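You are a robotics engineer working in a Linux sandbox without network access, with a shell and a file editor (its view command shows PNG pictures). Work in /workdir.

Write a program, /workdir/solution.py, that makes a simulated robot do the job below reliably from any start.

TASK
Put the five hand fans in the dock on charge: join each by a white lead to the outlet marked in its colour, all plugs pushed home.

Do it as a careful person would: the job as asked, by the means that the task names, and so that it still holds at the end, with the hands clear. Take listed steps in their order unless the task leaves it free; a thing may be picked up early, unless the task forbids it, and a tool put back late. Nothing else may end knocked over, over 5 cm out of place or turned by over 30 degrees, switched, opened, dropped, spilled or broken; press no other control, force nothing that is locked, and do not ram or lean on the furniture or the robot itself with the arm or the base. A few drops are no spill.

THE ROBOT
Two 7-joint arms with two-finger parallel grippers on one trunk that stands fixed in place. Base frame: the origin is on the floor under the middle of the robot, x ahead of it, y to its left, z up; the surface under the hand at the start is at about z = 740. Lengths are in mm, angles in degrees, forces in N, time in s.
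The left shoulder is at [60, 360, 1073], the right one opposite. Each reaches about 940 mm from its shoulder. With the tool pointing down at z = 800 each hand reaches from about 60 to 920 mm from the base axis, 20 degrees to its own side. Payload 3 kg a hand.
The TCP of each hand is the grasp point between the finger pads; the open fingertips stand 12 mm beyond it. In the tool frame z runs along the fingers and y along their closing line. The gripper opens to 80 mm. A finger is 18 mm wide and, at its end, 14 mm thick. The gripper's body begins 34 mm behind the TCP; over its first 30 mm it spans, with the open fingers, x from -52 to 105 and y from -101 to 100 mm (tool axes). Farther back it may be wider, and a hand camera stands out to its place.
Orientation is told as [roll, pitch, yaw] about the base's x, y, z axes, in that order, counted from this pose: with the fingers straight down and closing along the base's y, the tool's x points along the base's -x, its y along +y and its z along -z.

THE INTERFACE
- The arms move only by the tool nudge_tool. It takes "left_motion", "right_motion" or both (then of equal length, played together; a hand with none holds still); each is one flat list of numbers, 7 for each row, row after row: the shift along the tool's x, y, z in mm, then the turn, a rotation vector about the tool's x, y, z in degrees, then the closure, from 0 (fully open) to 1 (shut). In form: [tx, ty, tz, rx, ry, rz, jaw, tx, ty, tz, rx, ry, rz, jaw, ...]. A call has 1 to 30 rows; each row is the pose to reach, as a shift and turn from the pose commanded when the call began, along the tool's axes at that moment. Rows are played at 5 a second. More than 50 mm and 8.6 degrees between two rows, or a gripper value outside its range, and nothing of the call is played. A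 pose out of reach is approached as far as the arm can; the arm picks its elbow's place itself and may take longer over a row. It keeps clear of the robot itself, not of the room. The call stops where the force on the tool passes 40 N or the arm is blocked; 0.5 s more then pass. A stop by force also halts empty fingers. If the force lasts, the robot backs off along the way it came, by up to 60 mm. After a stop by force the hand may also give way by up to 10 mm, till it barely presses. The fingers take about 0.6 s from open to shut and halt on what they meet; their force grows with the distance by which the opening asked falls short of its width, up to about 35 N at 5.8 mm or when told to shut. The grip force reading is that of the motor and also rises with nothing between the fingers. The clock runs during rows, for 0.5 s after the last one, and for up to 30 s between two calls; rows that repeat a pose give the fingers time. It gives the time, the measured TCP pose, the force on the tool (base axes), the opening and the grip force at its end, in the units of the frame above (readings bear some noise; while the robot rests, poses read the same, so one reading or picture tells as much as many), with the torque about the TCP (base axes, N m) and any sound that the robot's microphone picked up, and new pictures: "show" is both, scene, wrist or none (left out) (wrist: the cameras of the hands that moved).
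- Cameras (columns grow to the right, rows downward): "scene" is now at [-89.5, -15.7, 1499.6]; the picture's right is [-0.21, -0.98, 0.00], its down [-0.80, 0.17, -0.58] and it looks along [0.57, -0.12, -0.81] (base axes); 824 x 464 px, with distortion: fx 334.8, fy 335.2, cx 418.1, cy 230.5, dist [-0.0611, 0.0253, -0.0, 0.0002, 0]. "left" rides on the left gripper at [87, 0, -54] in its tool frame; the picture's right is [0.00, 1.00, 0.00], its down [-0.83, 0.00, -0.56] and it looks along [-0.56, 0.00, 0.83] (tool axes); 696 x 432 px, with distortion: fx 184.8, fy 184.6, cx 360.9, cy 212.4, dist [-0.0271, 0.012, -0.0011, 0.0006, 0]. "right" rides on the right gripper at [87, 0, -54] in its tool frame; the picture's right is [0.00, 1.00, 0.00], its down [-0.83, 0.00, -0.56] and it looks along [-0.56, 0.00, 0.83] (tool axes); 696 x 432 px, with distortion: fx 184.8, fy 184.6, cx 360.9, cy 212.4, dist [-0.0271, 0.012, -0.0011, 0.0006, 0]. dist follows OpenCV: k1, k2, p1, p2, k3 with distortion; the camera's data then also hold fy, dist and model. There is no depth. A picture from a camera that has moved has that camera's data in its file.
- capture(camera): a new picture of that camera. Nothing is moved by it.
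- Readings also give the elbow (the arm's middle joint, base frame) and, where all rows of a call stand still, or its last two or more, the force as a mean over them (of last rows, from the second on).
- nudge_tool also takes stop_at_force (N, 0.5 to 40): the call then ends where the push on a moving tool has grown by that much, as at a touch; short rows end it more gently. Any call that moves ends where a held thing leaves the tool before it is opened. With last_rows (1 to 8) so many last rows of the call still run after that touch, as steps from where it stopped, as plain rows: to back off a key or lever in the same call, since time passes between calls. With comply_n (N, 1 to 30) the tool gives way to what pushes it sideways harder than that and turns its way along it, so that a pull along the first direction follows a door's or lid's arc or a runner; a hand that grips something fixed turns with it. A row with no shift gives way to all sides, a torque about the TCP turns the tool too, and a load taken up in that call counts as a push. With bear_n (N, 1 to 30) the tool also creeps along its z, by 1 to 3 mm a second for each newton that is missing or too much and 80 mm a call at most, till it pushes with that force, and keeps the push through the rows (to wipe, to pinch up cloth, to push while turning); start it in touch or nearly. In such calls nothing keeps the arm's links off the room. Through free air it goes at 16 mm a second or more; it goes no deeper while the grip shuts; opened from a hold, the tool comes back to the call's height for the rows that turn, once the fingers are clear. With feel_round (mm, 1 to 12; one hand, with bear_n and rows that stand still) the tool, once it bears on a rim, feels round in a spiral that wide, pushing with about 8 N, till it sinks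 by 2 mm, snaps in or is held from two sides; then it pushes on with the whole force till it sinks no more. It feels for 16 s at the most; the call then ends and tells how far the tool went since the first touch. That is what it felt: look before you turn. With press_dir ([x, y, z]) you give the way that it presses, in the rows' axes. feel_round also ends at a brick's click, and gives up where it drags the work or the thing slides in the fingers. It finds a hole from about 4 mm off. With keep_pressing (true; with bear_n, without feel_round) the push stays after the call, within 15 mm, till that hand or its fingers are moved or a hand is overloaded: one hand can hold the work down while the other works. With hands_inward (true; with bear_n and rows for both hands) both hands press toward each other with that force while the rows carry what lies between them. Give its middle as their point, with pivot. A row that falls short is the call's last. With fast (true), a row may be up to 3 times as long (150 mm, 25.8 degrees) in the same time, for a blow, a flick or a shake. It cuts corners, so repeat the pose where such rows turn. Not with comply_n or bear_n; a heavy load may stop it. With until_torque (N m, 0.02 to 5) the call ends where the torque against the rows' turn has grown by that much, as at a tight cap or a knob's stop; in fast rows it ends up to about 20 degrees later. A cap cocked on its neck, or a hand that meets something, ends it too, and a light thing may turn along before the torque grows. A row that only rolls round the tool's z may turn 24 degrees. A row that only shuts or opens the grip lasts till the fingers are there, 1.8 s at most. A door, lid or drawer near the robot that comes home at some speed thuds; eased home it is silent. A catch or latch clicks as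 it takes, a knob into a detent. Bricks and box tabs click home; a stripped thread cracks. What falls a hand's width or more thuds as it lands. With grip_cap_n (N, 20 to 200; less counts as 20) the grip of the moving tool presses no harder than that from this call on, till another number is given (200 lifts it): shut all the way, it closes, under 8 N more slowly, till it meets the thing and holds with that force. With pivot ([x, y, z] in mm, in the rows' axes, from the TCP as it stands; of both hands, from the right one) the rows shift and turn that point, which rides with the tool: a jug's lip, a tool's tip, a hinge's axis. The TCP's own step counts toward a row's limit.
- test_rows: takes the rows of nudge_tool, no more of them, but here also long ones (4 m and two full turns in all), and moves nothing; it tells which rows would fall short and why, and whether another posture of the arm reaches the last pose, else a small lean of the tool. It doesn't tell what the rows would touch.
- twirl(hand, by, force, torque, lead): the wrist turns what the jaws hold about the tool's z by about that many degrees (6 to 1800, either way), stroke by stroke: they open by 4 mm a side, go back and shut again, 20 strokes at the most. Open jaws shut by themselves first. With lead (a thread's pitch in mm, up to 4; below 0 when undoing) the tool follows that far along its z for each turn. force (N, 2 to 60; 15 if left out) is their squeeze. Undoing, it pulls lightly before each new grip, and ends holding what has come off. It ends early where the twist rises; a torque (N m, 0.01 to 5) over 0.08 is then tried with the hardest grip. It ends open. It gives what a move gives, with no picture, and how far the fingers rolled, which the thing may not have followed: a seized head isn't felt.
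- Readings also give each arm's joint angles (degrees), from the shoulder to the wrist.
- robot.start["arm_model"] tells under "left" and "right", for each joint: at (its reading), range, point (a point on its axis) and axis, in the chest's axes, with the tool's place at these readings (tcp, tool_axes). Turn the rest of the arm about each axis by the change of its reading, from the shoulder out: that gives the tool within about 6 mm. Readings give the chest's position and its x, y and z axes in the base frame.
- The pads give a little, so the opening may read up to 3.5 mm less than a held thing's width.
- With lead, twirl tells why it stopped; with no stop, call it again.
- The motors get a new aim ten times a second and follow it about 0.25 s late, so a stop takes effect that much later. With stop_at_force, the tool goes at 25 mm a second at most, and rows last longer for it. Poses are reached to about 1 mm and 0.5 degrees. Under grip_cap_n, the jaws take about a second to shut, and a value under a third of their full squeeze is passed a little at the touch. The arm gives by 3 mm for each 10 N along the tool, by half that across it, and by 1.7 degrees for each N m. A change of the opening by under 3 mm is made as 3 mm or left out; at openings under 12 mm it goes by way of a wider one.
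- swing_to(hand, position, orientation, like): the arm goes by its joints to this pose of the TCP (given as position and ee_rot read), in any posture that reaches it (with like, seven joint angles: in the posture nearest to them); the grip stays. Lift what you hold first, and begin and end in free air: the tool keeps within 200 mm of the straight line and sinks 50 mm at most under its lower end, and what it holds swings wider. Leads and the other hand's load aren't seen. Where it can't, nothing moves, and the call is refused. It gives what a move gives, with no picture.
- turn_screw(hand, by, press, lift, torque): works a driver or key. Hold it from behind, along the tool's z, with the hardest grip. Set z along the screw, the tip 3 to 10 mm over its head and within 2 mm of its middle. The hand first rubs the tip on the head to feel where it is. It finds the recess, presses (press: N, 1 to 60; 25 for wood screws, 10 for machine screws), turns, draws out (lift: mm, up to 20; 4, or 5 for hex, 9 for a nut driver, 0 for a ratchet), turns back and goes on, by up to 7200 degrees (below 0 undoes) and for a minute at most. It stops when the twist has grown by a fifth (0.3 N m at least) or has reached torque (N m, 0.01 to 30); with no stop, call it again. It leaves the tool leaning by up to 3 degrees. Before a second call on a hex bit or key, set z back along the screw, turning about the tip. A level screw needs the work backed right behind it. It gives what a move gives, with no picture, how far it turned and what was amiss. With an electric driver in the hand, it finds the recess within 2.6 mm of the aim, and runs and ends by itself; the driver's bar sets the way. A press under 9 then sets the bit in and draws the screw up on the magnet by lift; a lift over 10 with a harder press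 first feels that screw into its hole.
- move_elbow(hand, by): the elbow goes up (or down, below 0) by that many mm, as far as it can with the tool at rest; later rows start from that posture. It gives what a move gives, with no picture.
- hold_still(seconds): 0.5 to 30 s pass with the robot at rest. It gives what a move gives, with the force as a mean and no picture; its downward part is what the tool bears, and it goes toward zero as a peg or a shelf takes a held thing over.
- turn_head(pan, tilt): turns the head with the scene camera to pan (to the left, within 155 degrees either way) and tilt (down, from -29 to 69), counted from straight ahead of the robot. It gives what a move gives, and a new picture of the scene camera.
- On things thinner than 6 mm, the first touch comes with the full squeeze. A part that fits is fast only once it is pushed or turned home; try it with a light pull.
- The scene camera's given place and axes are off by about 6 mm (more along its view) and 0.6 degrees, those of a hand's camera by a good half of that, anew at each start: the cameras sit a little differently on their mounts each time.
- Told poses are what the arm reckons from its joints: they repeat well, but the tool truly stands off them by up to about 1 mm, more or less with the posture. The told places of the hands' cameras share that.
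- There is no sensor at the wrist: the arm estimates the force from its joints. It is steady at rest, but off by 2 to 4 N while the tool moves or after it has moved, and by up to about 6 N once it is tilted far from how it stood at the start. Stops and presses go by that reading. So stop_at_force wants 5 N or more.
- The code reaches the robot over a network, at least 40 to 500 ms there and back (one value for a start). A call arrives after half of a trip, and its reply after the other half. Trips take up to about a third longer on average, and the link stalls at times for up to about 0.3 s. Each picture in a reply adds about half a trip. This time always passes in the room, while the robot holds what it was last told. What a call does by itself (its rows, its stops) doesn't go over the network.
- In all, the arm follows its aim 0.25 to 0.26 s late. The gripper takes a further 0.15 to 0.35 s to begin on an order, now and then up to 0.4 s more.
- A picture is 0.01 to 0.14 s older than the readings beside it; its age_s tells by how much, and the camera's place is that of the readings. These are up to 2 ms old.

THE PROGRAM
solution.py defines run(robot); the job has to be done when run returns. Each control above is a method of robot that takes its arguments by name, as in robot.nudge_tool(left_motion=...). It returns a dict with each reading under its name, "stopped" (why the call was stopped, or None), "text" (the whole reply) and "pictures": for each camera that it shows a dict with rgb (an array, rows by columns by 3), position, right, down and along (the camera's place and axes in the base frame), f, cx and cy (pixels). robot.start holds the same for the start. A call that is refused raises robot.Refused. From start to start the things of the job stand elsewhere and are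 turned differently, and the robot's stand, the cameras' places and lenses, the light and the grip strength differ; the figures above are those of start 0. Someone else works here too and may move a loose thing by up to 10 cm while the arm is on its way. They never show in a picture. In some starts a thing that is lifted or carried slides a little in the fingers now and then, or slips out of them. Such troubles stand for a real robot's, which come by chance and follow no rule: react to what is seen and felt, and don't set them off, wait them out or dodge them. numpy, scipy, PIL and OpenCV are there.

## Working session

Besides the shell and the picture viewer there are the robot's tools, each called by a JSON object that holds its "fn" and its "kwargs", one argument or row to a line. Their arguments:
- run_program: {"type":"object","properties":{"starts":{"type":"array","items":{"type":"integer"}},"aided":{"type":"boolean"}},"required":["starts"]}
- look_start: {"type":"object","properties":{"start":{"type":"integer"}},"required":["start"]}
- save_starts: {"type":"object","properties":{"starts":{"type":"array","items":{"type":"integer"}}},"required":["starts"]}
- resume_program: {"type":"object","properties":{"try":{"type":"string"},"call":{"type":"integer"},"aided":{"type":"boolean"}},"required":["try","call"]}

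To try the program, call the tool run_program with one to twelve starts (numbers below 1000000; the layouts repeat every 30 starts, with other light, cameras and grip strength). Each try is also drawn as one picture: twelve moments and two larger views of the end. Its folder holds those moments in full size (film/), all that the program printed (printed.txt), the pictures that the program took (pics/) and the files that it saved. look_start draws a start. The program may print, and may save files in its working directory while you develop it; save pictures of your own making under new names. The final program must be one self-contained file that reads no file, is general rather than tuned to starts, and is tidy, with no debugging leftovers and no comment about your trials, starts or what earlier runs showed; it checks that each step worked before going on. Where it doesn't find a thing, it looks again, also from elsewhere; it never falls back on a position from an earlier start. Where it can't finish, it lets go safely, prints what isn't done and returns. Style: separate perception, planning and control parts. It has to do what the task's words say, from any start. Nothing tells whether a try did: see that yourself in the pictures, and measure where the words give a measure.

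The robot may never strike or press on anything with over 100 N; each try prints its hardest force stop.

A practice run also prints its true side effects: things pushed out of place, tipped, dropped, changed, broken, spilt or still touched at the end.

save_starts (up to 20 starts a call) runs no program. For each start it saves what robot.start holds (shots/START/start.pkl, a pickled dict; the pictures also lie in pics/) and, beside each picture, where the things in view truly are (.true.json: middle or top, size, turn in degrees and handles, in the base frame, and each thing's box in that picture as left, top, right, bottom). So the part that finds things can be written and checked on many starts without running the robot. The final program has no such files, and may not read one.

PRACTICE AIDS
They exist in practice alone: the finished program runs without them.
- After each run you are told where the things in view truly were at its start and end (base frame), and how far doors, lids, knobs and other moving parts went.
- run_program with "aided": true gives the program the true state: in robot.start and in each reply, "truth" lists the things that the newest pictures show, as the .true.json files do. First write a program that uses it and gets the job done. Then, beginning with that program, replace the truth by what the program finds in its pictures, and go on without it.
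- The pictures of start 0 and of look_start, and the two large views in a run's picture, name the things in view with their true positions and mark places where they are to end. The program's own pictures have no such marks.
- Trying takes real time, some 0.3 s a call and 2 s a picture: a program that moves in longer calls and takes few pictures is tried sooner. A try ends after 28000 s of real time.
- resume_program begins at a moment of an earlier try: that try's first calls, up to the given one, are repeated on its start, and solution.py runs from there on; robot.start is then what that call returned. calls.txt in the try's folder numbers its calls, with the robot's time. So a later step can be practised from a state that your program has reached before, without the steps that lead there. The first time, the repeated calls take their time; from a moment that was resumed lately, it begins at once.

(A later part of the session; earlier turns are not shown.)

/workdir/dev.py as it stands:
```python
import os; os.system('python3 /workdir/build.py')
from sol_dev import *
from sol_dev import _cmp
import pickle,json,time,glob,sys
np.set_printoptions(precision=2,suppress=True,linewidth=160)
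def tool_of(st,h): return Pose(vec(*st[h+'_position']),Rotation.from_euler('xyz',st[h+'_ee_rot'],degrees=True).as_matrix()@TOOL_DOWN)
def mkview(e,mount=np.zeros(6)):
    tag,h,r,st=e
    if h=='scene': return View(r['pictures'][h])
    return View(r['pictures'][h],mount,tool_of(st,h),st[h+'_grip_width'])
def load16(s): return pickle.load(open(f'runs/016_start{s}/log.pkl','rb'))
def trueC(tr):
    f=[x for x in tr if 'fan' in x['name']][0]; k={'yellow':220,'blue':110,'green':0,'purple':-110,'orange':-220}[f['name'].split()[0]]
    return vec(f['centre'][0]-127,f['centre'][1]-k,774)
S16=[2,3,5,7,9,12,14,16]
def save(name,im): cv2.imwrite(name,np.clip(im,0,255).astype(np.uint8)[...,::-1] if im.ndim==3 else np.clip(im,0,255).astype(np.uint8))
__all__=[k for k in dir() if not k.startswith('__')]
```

```bash
cd /workdir; sed -n 275,293p src/h_job.py; cat src/e_table.py src/e_trail.py
```

```text
                    arm.go(station.shifted(2.5 * UP), step=3)
                return self.take(arm, plug, station)
            grasp = leaning_grasp(arm.hand, plug, relief)
            if not grasp or abs(grasp.station.yaw - station.yaw) > 45:
                break
            station = grasp.station
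            arm.grip(max(grasp.opening, arm.opening))
            arm.go(station.shifted(2.5 * UP), step=5, stop_at_force=14.0)
        self.let_go(arm)
        return None

    def scrape(self, arm, plug, relief):
        """Move a plug sideways with a fingertip, if there is a stroke that helps and is in reach."""
        for start, shift in scrapes(arm.hand, plug, relief)[:60:6]:
            if arm.can_follow(*self.route(arm, start), start, start.shifted(shift)):
                self.scrapes_in_a_row += 1
                debug("scrape", plug.shape.name, start.p, start.angles, shift)  #DBG
                if self.lower(arm, self.approach(arm, plug, start, 0.0)[1]) > 5.0:
                    raise Setback("the fingers met something above the plug")


# ============================================================================
# Perception: the leads on the table
# ============================================================================

STEPS = np.array([(3, 0), (3, 1), (2, 1), (2, 2), (1, 2), (1, 3)])
STEPS = np.vstack([STEPS @ np.linalg.matrix_power([[0, 1], [-1, 0]], k) for k in range(4)])
STEP_ANGLES = np.degrees(np.arctan2(STEPS[:, 1], STEPS[:, 0]))


def oriented(profile, angle, radius):
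    """A filter kernel from a profile(along, across), in cells."""
    x, y = np.mgrid[-radius:radius + 1, -radius:radius + 1]
    c, s, _ = direction(angle)
    return profile(c * x + s * y, c * y - s * x).astype(np.float32)


def cord_profile(along, across):
    kernel = (1 - (across / 1.3) ** 2) * np.exp(-0.5 * (across / 1.3) ** 2 - 0.5 * (along / 2.0) ** 2)
    return np.where(kernel > 0, kernel / kernel[kernel > 0].sum(), -kernel / kernel[kernel < 0].sum())


def plug_profile(along, across):
    body = (abs(along) < 6.5) & (abs(across) < 2.3)
    flanks = (abs(along) < 9) & (abs(across) > 5.5) & (abs(across) < 7.5)
    beyond = (abs(along) > 11.5) & (abs(along) < 14) & (abs(across) > 1.5) & (abs(across) < 5)
    return body / body.sum() - 0.35 * flanks / flanks.sum() - 0.35 * beyond / beyond.sum()


class Survey:
    """What some pictures from above show on the table: white cells, the run of cords, and the plugs."""
    CELL = 2.0
    WELL_SEEN = 450.0       # the cost (distance times slant) up to which a view is trusted to show every plug
    XS, YS = np.arange(-280.0, 300.0, CELL), np.arange(-640.0, 640.0, CELL)

    def __init__(self, views, dock, boxes=DOCK_BOXES):
        self.dock, self.boxes, self.pictures = dock, boxes, views
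        self.views = [view.without([dock.frame.apply(box_corners(*box)) for box in boxes]) for view in views]
        grid = plane_grid(dock.frame, self.XS, self.YS, CORD_RADIUS + 1 - HUB_HEIGHT)
        self.cost = np.full(grid.shape[:2], np.inf)
        self.white = np.zeros(grid.shape[:2], np.float32)
        self.colour = np.zeros(grid.shape, np.float32)
        self.ridge = np.zeros((len(STEPS) // 2,) + grid.shape[:2], np.float32)
        seeds = []
        for view in self.views:
            seeds += self._add(view, grid)
        self.known = np.isfinite(self.cost)
        self.plugs = self._identify(seeds)

    def _add(self, view, grid):
        ray = view.camera.p - grid
        slant = np.linalg.norm(ray, axis=2) / ray[..., 2]
        valid = view.sees(grid) & (slant < 2.2)
        level = np.where(valid, view.sample(grid, view.whiteness), 9).astype(np.float32)
        ground = cv2.morphologyEx(level, cv2.MORPH_OPEN, np.ones((21, 21), np.uint8))
        white = np.clip((level - ground - 0.25) / 0.5, 0, 1) * valid
        inside = cv2.distanceTransform(valid.astype(np.uint8), cv2.DIST_L2, 3)
        cost = np.where(valid, slant ** 2 * ray[..., 2] + 60 * np.maximum(5 - inside, 0), np.inf)
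        better = cost < self.cost
        self.cost[better], self.white[better] = cost[better], white[better]
        self.colour[better] = view.sample(grid)[better]
        for k, ridge in enumerate(self.ridge):
            ridge[better] = cv2.filter2D(white, -1, oriented(cord_profile, STEP_ANGLES[k], 5))[better]
        angles = np.arange(0, 180, 15)
        match = np.array([cv2.filter2D(white, -1, oriented(plug_profile, a, 15)) for a in angles])
        top = match.max(0)
        cells = np.argwhere((top > 0.62) & (top == ndimage.maximum_filter(top, 9)))
        return [(cost[i, j], i, j, angles[np.argmax(match[:, i, j])]) for i, j in cells]

    def _identify(self, seeds):
        found, tried = [], []
        for cost, i, j, angle in sorted(seeds):
            place = self.place((i, j))
            settled = any(p.score > 0.6 and np.linalg.norm(p.spine(7)[1:-1] - place, axis=1).min() < 11 for p in found)
            poor = cost > min(1.6 * self.cost[i, j], self.WELL_SEEN + 150)
            if settled or poor or any(np.linalg.norm(place - t) < 3 for t in tried):
                continue
            tried.append(place)
            plug = identify_plug(self.views, place, self.dock.yaw + angle, self.dock.table)
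            if plug and plug.score > 0.38:
                found.append(plug)
        plugs = []
        for plug in sorted(found, key=lambda p: -p.score):
            if all(np.linalg.norm(plug.spine(7)[2:-2, None] - p.spine(7)[1:-1], axis=2).min() > 7 for p in plugs):
                plugs.append(plug)
        return plugs

    def place(self, cells):
        cells = np.asarray(cells)
        return self.dock.frame.apply(np.stack([self.XS[cells[..., 0]], self.YS[cells[..., 1]],
                                               np.full(cells.shape[:-1], CORD_RADIUS - HUB_HEIGHT)], -1))

    def cell(self, points):
        local = self.dock.frame.local(points)
        return tuple(np.clip(np.rint((local[..., k] - axis[0]) / self.CELL), 0, len(axis) - 1).astype(int)
                     for k, axis in enumerate((self.XS, self.YS)))

    def shows_well(self, point):
        return self.cost[self.cell(point)] < self.WELL_SEEN

    def front_edge(self):
        """The table's near edge, as x in the dock's frame: the first marked change of colour toward the robot."""
        shades = np.log(self.colour + 20)
        bare = self.known & (self.white < 0.1)
        rows = [i for i, x in enumerate(self.XS) if x < -90 and bare[i].sum() > 60]
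        profile = np.array([np.median(shades[i][bare[i]], axis=0) for i in rows])
        change = np.linalg.norm(profile[4:] - profile[:-4], axis=1)
        marked = (change > 0.35 * change.max()) & (change == ndimage.maximum_filter(change, 9))
        return self.XS[rows[2 + np.flatnonzero(marked)[-1]]]

    @cached_property
    def _network(self):
        """A graph of (cell, heading) in which steps along a cord are cheap and bends and gaps are dear."""
        passable = cv2.dilate((self.white > 0.4).astype(np.uint8), np.ones((5, 5), np.uint8))
        passable[:4] = passable[-4:] = passable[:, :4] = passable[:, -4:] = 0
        cells = np.argwhere(passable)
        number = np.full(passable.shape, -1)
        number[tuple(cells.T)] = np.arange(len(cells))
        sources, targets, costs, n = [], [], [], len(STEPS)
        for k, step in enumerate(STEPS):
            start = np.flatnonzero(number[tuple((cells + step).T)] >= 0)
            trail = [tuple((cells[start] + np.rint(step * share).astype(int)).T) for share in (0.5, 1.0)]
            lack = np.mean([1 - np.clip(self.ridge[k % (n // 2)][t] / 0.6, 0, 1) for t in trail], axis=0)
            gap = np.mean([1 - self.white[t] for t in trail], axis=0)
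            cost = np.linalg.norm(step) * self.CELL * (0.1 + lack ** 2 + 4 * gap ** 2)
            for bend in range(-2, 3):
                sources.append(start * n + (k + bend) % n)
                targets.append(number[trail[1]] * n + k)
                costs.append(cost + 0.8 * bend ** 2 + 0.5 * (abs(bend) > 1))
        graph = sparse.csr_matrix((np.concatenate(costs), (np.concatenate(sources), np.concatenate(targets))),
                                  shape=(len(cells) * n,) * 2)
        return cells, graph

    def _nodes(self, plug, sign):
        cells, _ = self._network
        near = np.flatnonzero(np.linalg.norm((self.place(cells) - plug.tail)[:, :2], axis=1) < 3.5)
        ways = np.flatnonzero(abs(wrap(STEP_ANGLES + self.dock.yaw - heading(sign * plug.axis))) < 25)
        return (near[:, None] * len(STEPS) + ways).ravel()

    def trace(self, plug, others):
        """For each other plug, (doubt, points) of the best run of cord from this plug to it."""
        cells, graph = self._network
        sources = self._nodes(plug, -1)
        runs = [(np.inf, None)] * len(others)
        if len(sources):
            cost, before, _ = dijkstra(graph, indices=sources, min_only=True, return_predecessors=True, limit=400)
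            for k, other in enumerate(others):
                ends = self._nodes(other, 1)
                if len(ends) and np.isfinite(cost[ends].min()):
                    path = [ends[np.argmin(cost[ends])]]
                    while before[path[-1]] >= 0:
                        path.append(before[path[-1]])
                    points = self.place(cells[np.array(path[::-1]) // len(STEPS)])
                    length = np.linalg.norm(np.diff(points, axis=0), axis=1).sum()
                    runs[k] = (cost[path[0]] - 0.1 * length + 0.5 * abs(length - CORD_LENGTH), points)
        return runs


def plug_at(view, plug):
    """A plug as one close picture shows it where it was seen before, or None if it isn't there."""
    seen = best_of(refit([view], Plug(plug.shape, plug.pose.shifted(shift * plug.axis)), (4, 3, 2, 1.5))
                   for shift in (0, -3, 3))
    if seen.score > 0.5 and apart(seen, plug) < 6:
        return seen
    return plug if rate_filling([view], Plug(plug.shape, plug.pose, 1.0)).score > 0.55 else None


def plug_near(view, plug, dock):
    """A plug that may have slid and swung a little since it was laid down flat, or None."""
    found = [refit([view], Plug(plug.shape, plug.pose.shifted(shift * plug.axis)), (4, 3, 2, 1.5))
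             for shift in (0, -4, 4, -8, 8)]
    if best_of(found).score < 0.7:
        found += [other for other in Survey([view], dock).plugs if other.shape is plug.shape and apart(other, plug) < 35]
    return best_of(found) if best_of(found).score > 0.35 else None


@dataclass(eq=False)
class Lead:
    """A lead's plugs, as far as they lie on the table, and the run of its cord where it could be followed."""
    small: Plug = None
    large: Plug = None
    cord: np.ndarray = None
    doubt: float = 0.0
    socket: np.ndarray = None       # where its small plug is home, once it is

    def plug(self, shape):
        return self.small if shape is SMALL else self.large

    @property
    def plugs(self):
        return [plug for plug in (self.small, self.large) if plug]

    @property
    def middle(self):
        if self.cord is not None:
            return self.cord.mean(0)
        return np.mean([plug.tail - 60 * plug.axis for plug in self.plugs], axis=0)


def apart(a, b, limit=np.inf):
    """How unlike two plugs lie."""
    if not (a and b):
        return limit
    return min(np.linalg.norm(a.pose.p - b.pose.p) + 0.2 * abs(wrap(heading(a.axis) - heading(b.axis))), limit)


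def unlike(a, b):
    return apart(a.small, b.small, 100) + apart(a.large, b.large, 100)


def pair_plugs(survey, earlier):
    """Group the plugs into leads: by the run of the cords, by lying side by side, and by the earlier grouping.

    Plugs that were seen earlier and lie where this survey shows little are kept."""
    plugs = survey.plugs + [old for lead in earlier for old in lead.plugs if not survey.shows_well(old.pose.p)
                            and all(np.linalg.norm(old.pose.p - p.pose.p) > 16 for p in survey.plugs)]
    smalls, larges = ([p for p in plugs if p.shape is shape] for shape in (SMALL, LARGE))
    starts = [Lead(small) for small in smalls] + [Lead(socket=old.socket) for old in earlier if old.socket is not None]
    runs = [survey.trace(small, larges) for small in smalls]
    cost = np.full((len(starts) + len(larges),) * 2, 60.0)
    cost[len(starts):, len(larges):] = 0
    for (i, start), (j, large) in itertools.product(enumerate(starts), enumerate(larges)):
        if start.small:
            beside = start.small.pose.local(large.pose.p)
            hints = [0.3 * unlike(Lead(start.small, large), old) for old in earlier]
            hints.append(5 + 2 * np.hypot(beside[0], abs(beside[1]) - 38)
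                         + 60 * np.linalg.norm(start.small.axis - large.axis))
            cost[i, j] = 0.7 * min(runs[i][j][0], 130) + min(60, *hints) + 40 * (1.5 - start.small.score - large.score)
        else:
            seen = tether_evidence(survey, large, start.socket) if large in survey.plugs else 0.4
            debug("  tether", survey.dock.frame.local(large.pose.p)[:2].round(), seen) if seen and large in survey.plugs else 0  #DBG
            cost[i, j] = (15 + 100 * max(0.75 - large.score, 0) + 170 * max(0.62 - seen, 0)
                          + 200 * (np.linalg.norm(large.tail - start.socket) > CORD_LENGTH + 40))
            for old in earlier:
                mine = old.socket is start.socket
                cost[i, j] += 0.15 * apart(large, old.large, 200) if mine else 35 * (apart(large, old.large) < 10)
    leads = []
    for i, j in zip(*linear_sum_assignment(cost)):
        lead = starts[i] if i < len(starts) else Lead()
        lead.large, lead.doubt = larges[j] if j < len(larges) else None, cost[i, j]
        if lead.small and lead.large and runs[i][j][0] < 100:
            lead.cord = runs[i][j][1]
        if lead.socket is not None or sum(plug.score for plug in lead.plugs) > 0.58:
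            leads.append(lead)
    return leads


# ============================================================================
# Perception: a cord in space
# ============================================================================

CORD_STEP = 5.0
BENDS = np.array([(0, 0, 0)] + [size * direction(a) for size, count in ((0.14, 6), (0.34, 9))
                                for a in np.arange(count) * 360 / count])[:, :2]


def inside_boxes(points, boxes, margin=0.0):
    low, high = np.array(boxes, float).transpose(1, 0, 2)
    return ((points[..., None, :] > low - margin) & (points[..., None, :] < high + margin)).all(-1).any(-1)


def cord_evidence(views, points, ways):
    """How clearly the pictures show a white cord through these points along these ways, from 0 to 1."""
    total, weights = np.zeros(len(points)), np.full(len(points), 0.25)
    for view in views:
        pixels = view.project(points)
        along = view.project(points + ways) - pixels
        distance = np.linalg.norm(points - view.camera.p, axis=1)
        across = along[:, ::-1] * (1, -1) / (np.linalg.norm(along, axis=1)[:, None] + 1e-9)
        across *= (1.6 + CORD_RADIUS * view.focal[0] / np.maximum(view.camera.local(points)[:, 2], 40))[:, None]
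        grid = (pixels + across * vec(0, -1, 1, -0.45, 0.45)[:, None, None]).astype(np.float32)
        middle, left, right, *flanks = cv2.remap(view.whiteness, grid, None, cv2.INTER_LINEAR)
        lighter = np.clip((middle - np.maximum(left, right)) / 0.3, 0, 1)
        borders = [np.clip(np.maximum(abs(flank - beside), middle - beside) / 0.2, 0, 1)
                   for flank, beside in zip(flanks, (left, right))]
        pale = np.clip((middle - view.white_level + 1.05) / 0.35, 0, 1)
        weight = cv2.remap(view.clear, grid[:1], None, cv2.INTER_NEAREST)[0] * np.minimum(220 / distance, 1) ** 3
        total += weight * pale * (0.2 + 0.35 * lighter + 0.45 * borders[0] * borders[1])
        weights += weight
    return total / weights


def follow_cord(views, dock, start, way, length, goal=None):
    """The run of the cord that leaves this point this way, by a beam search through all the pictures.

    With a goal, it has to end there. Returns its points and the evidence for each."""
    points, ways, merit, trail = start[None], way[None], np.zeros(1), []
    for left in np.arange(length - CORD_STEP, -1, -CORD_STEP):
        side = np.cross(ways, np.where(abs(ways[:, 2:]) < 0.8, UP, UP[::-1]))
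        side /= np.linalg.norm(side, axis=1)[:, None]
        ways = (ways[:, None] + BENDS @ np.stack([side, np.cross(ways, side)], 1)).reshape(-1, 3)
        ways /= np.linalg.norm(ways, axis=1)[:, None]
        parents, bends = np.divmod(np.arange(len(ways)), len(BENDS))
        points = points[parents] + CORD_STEP * ways
        local, evidence = dock.frame.local(points), cord_evidence(views, points, ways)
        solid = inside_boxes(local, DOCK_BOXES[:2], -2) | (local[:, 2] < 0.5 - HUB_HEIGHT) & (local[:, 0] > dock.edge)
        merit = merit[parents] + evidence - 1.5 * (BENDS[bends] ** 2).sum(1) - solid
        if goal is not None:
            merit -= 0.1 * np.maximum(np.linalg.norm(points - goal, axis=1) - 0.97 * left - 12, 0)
        order = np.argsort(-merit)[:3000]
        cells = np.rint(np.hstack([points[order] / 1.5, ways[order] / 0.3])).astype(np.int64) @ 1009 ** np.arange(6)
        keep = order[np.sort(np.unique(cells, return_index=True)[1])[:450]]
        points, ways, merit = points[keep], ways[keep], merit[keep]
        trail.append((parents[keep], points, evidence[keep]))
    index, run = 0, []
    for parents, points, evidence in reversed(trail):
        run.append((*points[index], evidence[index]))
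        index = parents[index]
    run = np.array(run[::-1])
    return run[:, :3], run[:, 3]


def tether_evidence(survey, plug, socket):
    """How clearly a cord runs from this plug on the table to the plug that stands in this socket, from 0 to 1."""
    if np.linalg.norm(plug.tail - socket - 55 * UP) > CORD_LENGTH - 15:
        return 0.0
    _, evidence = follow_cord(survey.pictures, survey.dock, plug.tail, -plug.axis, CORD_LENGTH - 25, socket + 55 * UP)
    return (evidence.mean() + evidence[:40].mean()) / 2
```

```bash
cd /workdir; grep -n "def carrying_way" -A22 src_031b/f_plan.py; ls runs | tail -20; cat d9.py vv.py
```

```text
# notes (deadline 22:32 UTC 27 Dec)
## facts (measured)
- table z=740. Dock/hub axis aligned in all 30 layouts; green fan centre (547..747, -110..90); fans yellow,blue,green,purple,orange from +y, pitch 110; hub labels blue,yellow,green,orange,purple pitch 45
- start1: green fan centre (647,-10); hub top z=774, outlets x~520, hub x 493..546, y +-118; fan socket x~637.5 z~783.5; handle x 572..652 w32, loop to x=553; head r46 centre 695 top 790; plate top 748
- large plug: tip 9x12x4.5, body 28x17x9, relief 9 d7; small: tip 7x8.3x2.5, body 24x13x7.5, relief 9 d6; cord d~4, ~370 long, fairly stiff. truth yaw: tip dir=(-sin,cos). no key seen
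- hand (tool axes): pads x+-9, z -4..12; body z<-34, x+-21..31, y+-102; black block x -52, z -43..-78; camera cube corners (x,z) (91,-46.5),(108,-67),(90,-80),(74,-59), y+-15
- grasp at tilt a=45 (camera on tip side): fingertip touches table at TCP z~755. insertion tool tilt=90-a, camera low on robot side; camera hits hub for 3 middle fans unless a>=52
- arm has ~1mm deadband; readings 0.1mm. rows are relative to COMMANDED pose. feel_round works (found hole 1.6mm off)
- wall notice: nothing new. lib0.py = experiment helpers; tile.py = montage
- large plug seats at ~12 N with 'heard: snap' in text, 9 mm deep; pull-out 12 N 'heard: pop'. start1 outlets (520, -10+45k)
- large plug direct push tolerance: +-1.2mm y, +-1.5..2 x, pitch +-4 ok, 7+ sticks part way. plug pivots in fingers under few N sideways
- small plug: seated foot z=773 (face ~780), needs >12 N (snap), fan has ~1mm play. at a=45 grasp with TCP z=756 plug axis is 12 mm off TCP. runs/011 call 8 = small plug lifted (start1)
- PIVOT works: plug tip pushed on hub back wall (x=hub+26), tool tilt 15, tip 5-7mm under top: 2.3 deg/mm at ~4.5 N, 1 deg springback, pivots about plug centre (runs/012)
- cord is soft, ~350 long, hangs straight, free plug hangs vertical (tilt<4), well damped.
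## mid-air two-handed grasp TRIED AND DROPPED (block pushes cord, plug swings, low contrast)
## PLAN (single arm per plug, lead by lead, small plug first)
 calibrate wrist cams on hub labels/rims (multi view); survey from above; pair plugs by orientation-lifted Dijkstra + memory;
 tilted grasp a=45 if collision-free else RELAY (vertical grasp, lay in clear spot, regrasp); topple on-edge plugs with finger sweep; pivot on hub wall for 3 middle fans (a>=57);
 measure in hand; insert (direct, then feel_round, wiggle), 'snap' = ok, push on to ~20 N; watch 'pop'. Middle lead first (hand body hits hub plugs). lib1.py = two-arm motion helper (Two, ori)
031_start2
031_start5
031_start6
031_start8
031_start9
032_start0
032_start15
032_start8
032_start9
033_start8
034_start8
035_start0
035_start13
035_start15
035_start21
035_start22
035_start23
035_start26
035_start29
036_start1
# d9.py RUN k1 k2.. : rectified survey pictures side by side
from vv import *
D=load(sys.argv[1]); ims=[]
y0,y1=(float(a) for a in sys.argv[2].split(','))
for k in map(int,sys.argv[3:]):
    e=D['surveys'][k]; d=e['dock']; dock=Dock(Pose(d[0],d[1]),d[2],d[3],d[4]); vs=[view_of(D,i) for i in e['views']]
    g=plane_grid(dock.frame,np.arange(170,-200,-1.),np.arange(y1,y0,-1.),-31); im=np.zeros(g.shape,np.float32); best=np.full(g.shape[:2],np.inf)
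    for v in vs:
        r=v.camera.p-g; c=np.where(v.sees(g),(r**2).sum(2)/r[...,2],np.inf); b=c<best; best[b]=c[b]; im[b]=v.sample(g)[b]
    im=im.astype(np.uint8); cv2.putText(im,f"{k} t{e['t']:.0f}",(3,16),0,.6,(255,0,0),2); ims.append(im)
c=max(1,int(1300/(y1-y0))); c=min(c,len(ims)); ims+=[ims[0]*0]*(-len(ims)%c); save('v/m.png',np.vstack([np.hstack(ims[i:i+c]) for i in range(0,len(ims),c)]))
# vv.py run cols scale crop ids... : montage of logged views
from dev import *
def load(run):
    return pickle.load(open(glob.glob(f'runs/{run}*/dbg.pkl')[0],'rb'))
def view_of(D,i):
    e=D['views'][i]; p=dict(e['pic']); p['rgb']=cv2.imdecode(p['rgb'],1); v=View(p,e['mount'],Pose(*e['tool']),e['opening']); v.no=i; v.truth=e['truth']; return v
def survey_of(D,k):
    e=D['surveys'][k]; d=e['dock']; return Survey([view_of(D,i) for i in e['views']],Dock(Pose(d[0],d[1]),d[2],d[3],d[4]))
if __name__=='__main__':
    D=load(sys.argv[1]); cols=int(sys.argv[2]); sc=float(sys.argv[3]); crop=sys.argv[4]; ims=[]
    for i in map(int,sys.argv[5:]):
        v=view_of(D,i); x0,y0,x1,y1=(0,0,696,390) if crop=='-' else map(int,crop.split(','))
        im=cv2.resize(v.rgb[y0:y1,x0:x1],None,fx=sc,fy=sc,interpolation=cv2.INTER_CUBIC if sc>1 else cv2.INTER_AREA).clip(0,255).astype(np.uint8)
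        for tag,no,name,p,R,s in D['plugs']:
            if no==i:
                sh=LARGE if name=='large' else SMALL; P,_,_=silhouette(v,sh,Pose(p,R))
                for q in v.project(Pose(p,R).apply(P)): cv2.circle(im,np.rint((q-[x0,y0]+.5)*sc-.5).astype(int).tolist(),int(sc>2),(255,0,0),-1)
        cv2.putText(im,str(i),(3,16),0,.6,(255,0,0),2); ims.append(im)
    ims+=[ims[0]*0]*(-len(ims)%cols); save('v/m.png',np.vstack([np.hstack(ims[i:i+cols]) for i in range(0,len(ims),cols)]))
```

```bash
cd /workdir; grep -rn "def carrying_way" -A16 src_031b src_031 runs/032_start0/*.py 2>/dev/null | head -40; ls runs/032_start0; python3 d9.py 035_start13 -350,350 0 2>&1 | tail -1; cat d20.py
```

```text
runs/032_start0/solution.py:1230:def carrying_way(start, over, tether):
runs/032_start0/solution.py-1231-    """Stations from a leaning grasp to over a hole. A cord that is plugged into its fan at the other end is first
runs/032_start0/solution.py-1232-    lifted clear of the fan's loop."""
runs/032_start0/solution.py-1233-    ahead = unit(over.p - start.p)
runs/032_start0/solution.py-1234-    way = [start.shifted(25 * UP + 6 * ahead), start.shifted(100 * UP + 26 * ahead)]
runs/032_start0/solution.py-1235-    if tether is not None:
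runs/032_start0/solution.py-1236-        high = tether + 185 * unit((start.p - tether) * (1, 1, 0)) + 225 * UP
runs/032_start0/solution.py-1237-        way += [replace(start.toward(over, 0.45), p=high), over.at_height(tether[2] + 175)]
runs/032_start0/solution.py-1238-    return way + [over]
runs/032_start0/solution.py-1239-
runs/032_start0/solution.py-1240-
runs/032_start0/solution.py-1241-def next_fan(fans, dock):
runs/032_start0/solution.py-1242-    """Middle fans first, and none whose large plug would stand where the camera must go for a later one."""
runs/032_start0/solution.py-1243-    def blocks(fan):
runs/032_start0/solution.py-1244-        outlet = ROW[dock.outlet_of_fan[fan]] * OUTLET_PITCH
runs/032_start0/solution.py-1245-        return any(abs(outlet - ROW[other] * FAN_PITCH) < 30 for other in fans if other != fan)
runs/032_start0/solution.py-1246-    return min(fans, key=lambda fan: (blocks(fan), abs(ROW[fan]), fan))
calls.txt
dbg.pkl
film
film.png
log.txt
pics
printed.txt
solution.py
from dev import *
ims=[]
for s in map(int,sys.argv[1:]):
    st=pickle.load(open(f'shots/{s}/start.pkl','rb'))
    tr=[]
    for f in glob.glob(f'shots/{s}/pics/*.true.json'):
        j=json.load(open(f)); tr+= j if isinstance(j,list) else j.get('things',[])
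    C=trueC(tr); g=plane_grid(Pose(C,np.eye(3)),np.arange(40,-190,-1.5),np.arange(480,-480,-1.5),-31)
    im=np.zeros(g.shape,np.float32); best=np.full(g.shape[:2],np.inf)
    for h in ('scene','left','right'):
        v=View(st['pictures'][h]) if h=='scene' else View(st['pictures'][h],np.zeros(6),tool_of(st,h),80)
        r=v.camera.p-g; c=np.where(v.sees(g),(r**2).sum(2)/r[...,2]/v.focal[0],np.inf); b=c<best; best[b]=c[b]; im[b]=v.sample(g)[b]
    im=im.astype(np.uint8); cv2.putText(im,str(s),(3,16),0,.6,(255,0,0),2); ims.append(im)
save('v/m.png',np.vstack([np.hstack(ims[i:i+2]) for i in range(0,len(ims),2)]))
```

View /workdir/v/m.png

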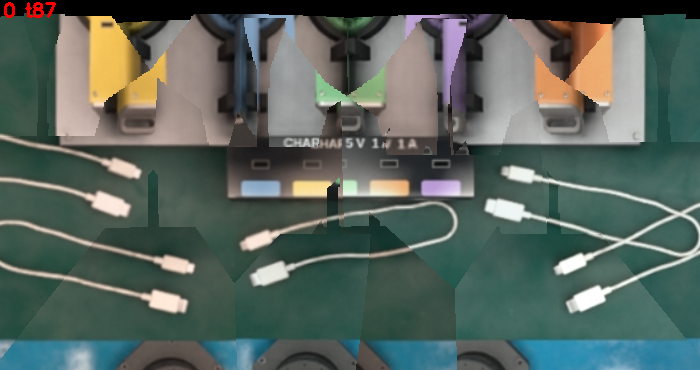

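View /workdir/runs/032_start9/film.png

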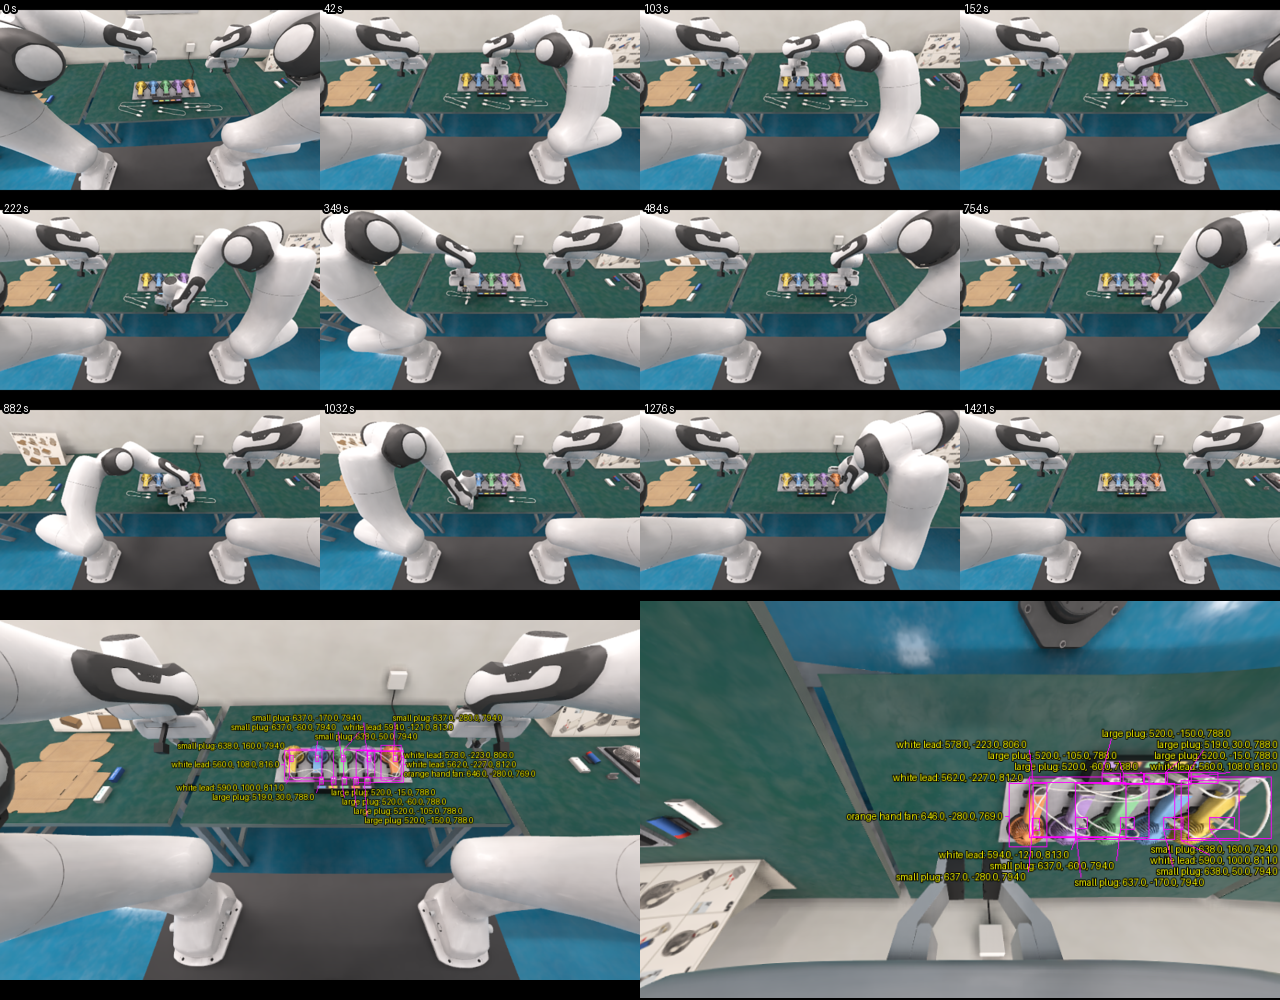

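```bash
cd /workdir; for s in 0 8 9 15; do echo == $s; grep -n -B3 -A4 "joint 6" runs/032_start$s/log.txt | cut -c1-210 | head -24; done; head -c 600 runs/032_start9/calls.txt
```

```text
== 0
139-[801] held 122 l[ 520. -151.  877.] h-90 r90 p-89 s0.47 e[ 0.   0.2 -0.3] tilt1
140-[801] held change [-0.5  0.4 -0. ] [-0.  -0.   1.2] 16.4
141-[801] hole -0.25
142:[805]    ! right hand out of reach, approached as far as the arm can: row 1 (row 1: joint 6 at its end (1 is at the shoulder); short by 6.0 mm and 0.0 degrees)
143-[805] stopped out of reach [-0.1  1.3  0.4]
144-[805] SETBACK Trying again: the right arm didn't get through.
145-[814] down 0.0 [-3.3  4.4  3.3]
146-[833] survey 14 [123, 124, 125, 126, 127] 1 plugs; l[ 414. -301.  746.] h-162 r8 p-8 s0.81 e[-0.5 -1.2  0.6] tilt81
== 8
63-[330] held change [-0.2 -0.  -0. ] [ 0.   0.1 -1.3] 16.1
64-[330] hole 0.0
65-[336] aim (0, 0) [-0.3 -0.1  3.8]
66:[337]    ! left hand out of reach, approached as far as the arm can: row 4 (row 4: joint 6 at its end (1 is at the shoulder); short by 3.0 mm and 0.0 degrees)
67-[337] push [-0.6  0.4  0.8] [ 1.4  0.3 -5.6] False 16.1
68-[340] aim (1.4, 0) [1.6 0.3 3.5]
69:[343]    ! left hand out of reach, approached as far as the arm can: row 10 (row 10: joint 6 at its end (1 is at the shoulder); short by 3.0 mm and 1.0 degrees)
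70-[343] push [ 0.6 -0.5 -3.5] [-2.  -0.8  4.2] False 16.1
71:[345]    ! left hand out of reach, approached as far as the arm can: row 1 (row 1: joint 6 at its end (1 is at the shoulder); short by 3.0 mm and 0.0 degrees)
72-[345] push [ 0.7 -0.4 -3.7] [ 1.6 -5.1  0.4] False 16.1
73:[348]    ! left hand out of reach, approached as far as the arm can: row 6 (row 6: joint 6 at its end (1 is at the shoulder); short by 3.0 mm and 0.0 degrees)
74-[348] push [-0.2 -0.  -4.3] [ 6.8 -7.2  9.3] False 16.1
75:[352]    ! left hand out of reach, approached as far as the arm can: row 6 (row 6: joint 6 at its end (1 is at the shoulder); short by 3.0 mm and 0.0 degrees) | 
76-[352] push [ 0.   0.1 -9.3] [ 6.1 -6.9  8.6] True 16.1
77-[357] after 51
78-[357] FAN 3 -168.0
79-[373] survey 5 [52, 53, 54, 55, 56] 7 plugs; s[ 381. -297.  747.] h102 r90 p0 s0.67 FALSE
== 9
126-[569] held 85 l[ 521. -150.  877.] h-81 r81 p-88 s0.48 e[ 0.4 -0.1  0.7] tilt3
127-[569] held change [-0.2 -0.1 -0. ] [-0.   0.1  1.4] 16.3
128-[569] hole -0.25
129:[573]    ! right hand out of reach, approached as far as the arm can: row 1 (row 1: joint 6 at its end (1 is at the shoulder); short by 4.0 mm and 0.0 degrees)
130-[573] stopped out of reach [ 4.7 -2.9  0.2]
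131-[573] SETBACK Trying again: the right arm didn't get through.
132-[582] down 0.1 [-0.5 -2.5  4.2]
133-[599] survey 10 [86, 87, 88, 89, 90] 5 plugs; l[ 425. -273.  748.] h-168 r9 p-16 s0.69 e[ 0.8 -0.9  1.3] tilt72
--
149-[662] held 98 l[ 521. -150.  876.] h-97 r83 p-89 s0.42 e[0.1 0.2 2.5] tilt6
150-[662] held change [ 0.2 -0.  -0. ] [-0.   0.   0.5] 16.3
151-[662] hole -0.25
152:[666]    ! right hand out of reach, approached as far as the arm can: row 1 (row 1: joint 6 at its end (1 is at the shoulder); short by 6.0 mm and 0.0 degrees)
153-[666] stopped out of reach [ 5.5 -0.7  0.4]
154-[666] SETBACK Trying again: the right arm didn't get through.
155-[675] down -0.1 [ 2.8 -2.1  2.4]
156-[694] survey 12 [99, 100, 101, 102, 103, 104] 5 plugs; l[ 399. -254.  746.] h-162 r1 p-11 s0.77 e[0.6 0.  1.5] tilt79
--
187-[823] held 122 l[ 520. -150.  878.] h-72 r71 p-89 s0.37 e[0.8 0.4 1.2] tilt15
188-[823] held change [ 0.  -0.2 -0. ] [-0.  -0.   0.6] 16.3
189-[823] hole 0.0
190:[827]    ! right hand out of reach, approached as far as the arm can: row 1 (row 1: joint 6 at its end (1 is at the shoulder); short by 4.0 mm and 0.0 degrees)
191-[827] stopped out of reach [ 4.3 -0.6 -0.1]
192-[827] SETBACK Trying again: the right arm didn't get through.
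== 15
126-[651] held 109 l[519. 178. 879.] h-91 r89 p-89 s0.44 e[-0.9 -0.7 -0.8] tilt1
127-[651] held change [-1.3  0.  -0. ] [-0.   0.1  0.8] 16.4
128-[651] hole 1.25
129:[653]    ! left hand out of reach, approached as far as the arm can: row 4 (row 4: joint 6 at its end (1 is at the shoulder); short by 12.0 mm and 0.0 degrees)
130-[653] stopped out of reach [0.5 1.5 0. ]
131-[653] SETBACK Trying again: the left arm didn't get through.
132-[662] down 0.3 [-2.1  3.1  4.8]
133-[681] survey 11 [110, 111, 112, 113, 114] 7 plugs; l[410. 273. 748.] h-175 r5 p-18 s0.76 e[-1.3 -1.4  0.7] tilt71 / s[514. 253. 750.] h114 r81 p-13 s0.53 e[1.2 1.5 2.2] tilt69 / s[336.  77. 745.] h-172 r0 p
--
171-[821] held 129 l[519. 178. 877.] h-83 r83 p-89 s0.49 e[ 0.2 -0.6  4.4] tilt19
172-[821] held change [ 0.5  0.5 -0. ] [-0.   0.1  0.8] 16.4
173-[821] hole 1.25
174:[823]    ! left hand out of reach, approached as far as the arm can: row 4 (row 4: joint 6 at its end (1 is at the shoulder); short by 10.0 mm and 0.0 degrees)
175-[823] stopped out of reach [ 1.5  1.7 -0.9]
176-[823] SETBACK Trying again: the left arm didn't get through.
177-[832] down 0.0 [-2.2  2.3  2.9]
178-[855] survey 14 [130, 131, 132, 133, 134, 135] 7 plugs; s[515. 273. 750.] h122 r13 p-19 s0.62 e[ 1.  -1.9  2.4] tilt70 / l[385. 298. 750.] h-175 r2 p-25 s0.59 e[-2.3 -0.9  1. ] tilt63 / s[338.  78. 745.] h-
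--
683-[3521] held change [ 1.5  0.1 -0. ] [-0.   0.1 -0.4] 12.2
684-[3521] hole 0.25
685-[3527] aim (0, 0) [0.4 0.3 3.1]
686:[3529]    ! left hand out of reach, approached as far as the arm can: row 7 (row 7: joint 6 at its end (1 is at the shoulder); short by 3.0 mm and 0.0 degrees)
687-[3529] push [ 0.8 -0.1 -1.2] [-1.8  1.   2.3] False 12.2
688-[3532] aim (1.4, 0) [1.9 0.1 1. ]
1 0.8 s nudge_tool
2 2.5 s swing_to
3 3.3 s nudge_tool
4 4.7 s swing_to
5 5.8 s turn_head
6 11.5 s nudge_tool
7 11.6 s capture
8 14.3 s nudge_tool
9 14.4 s capture
10 16.4 s nudge_tool
11 16.5 s capture
12 19.6 s nudge_tool
13 19.6 s capture
14 22.7 s nudge_tool
15 22.8 s capture
16 28.7 s nudge_tool
17 28.7 s capture
18 30.8 s nudge_tool
19 30.9 s capture
20 32.7 s nudge_tool
21 32.8 s capture
22 34.9 s nudge_tool
23 34.9 s capture
24 36.4 s nudge_tool
25 38.4 s swing_to
26 41.6 s nudge_tool
27 41.6 s capture
28 44.3 s nudge_tool
29 44.4 s capture
30 47.3 s nudge_tool
31 47.4 s capture
32 50.
```

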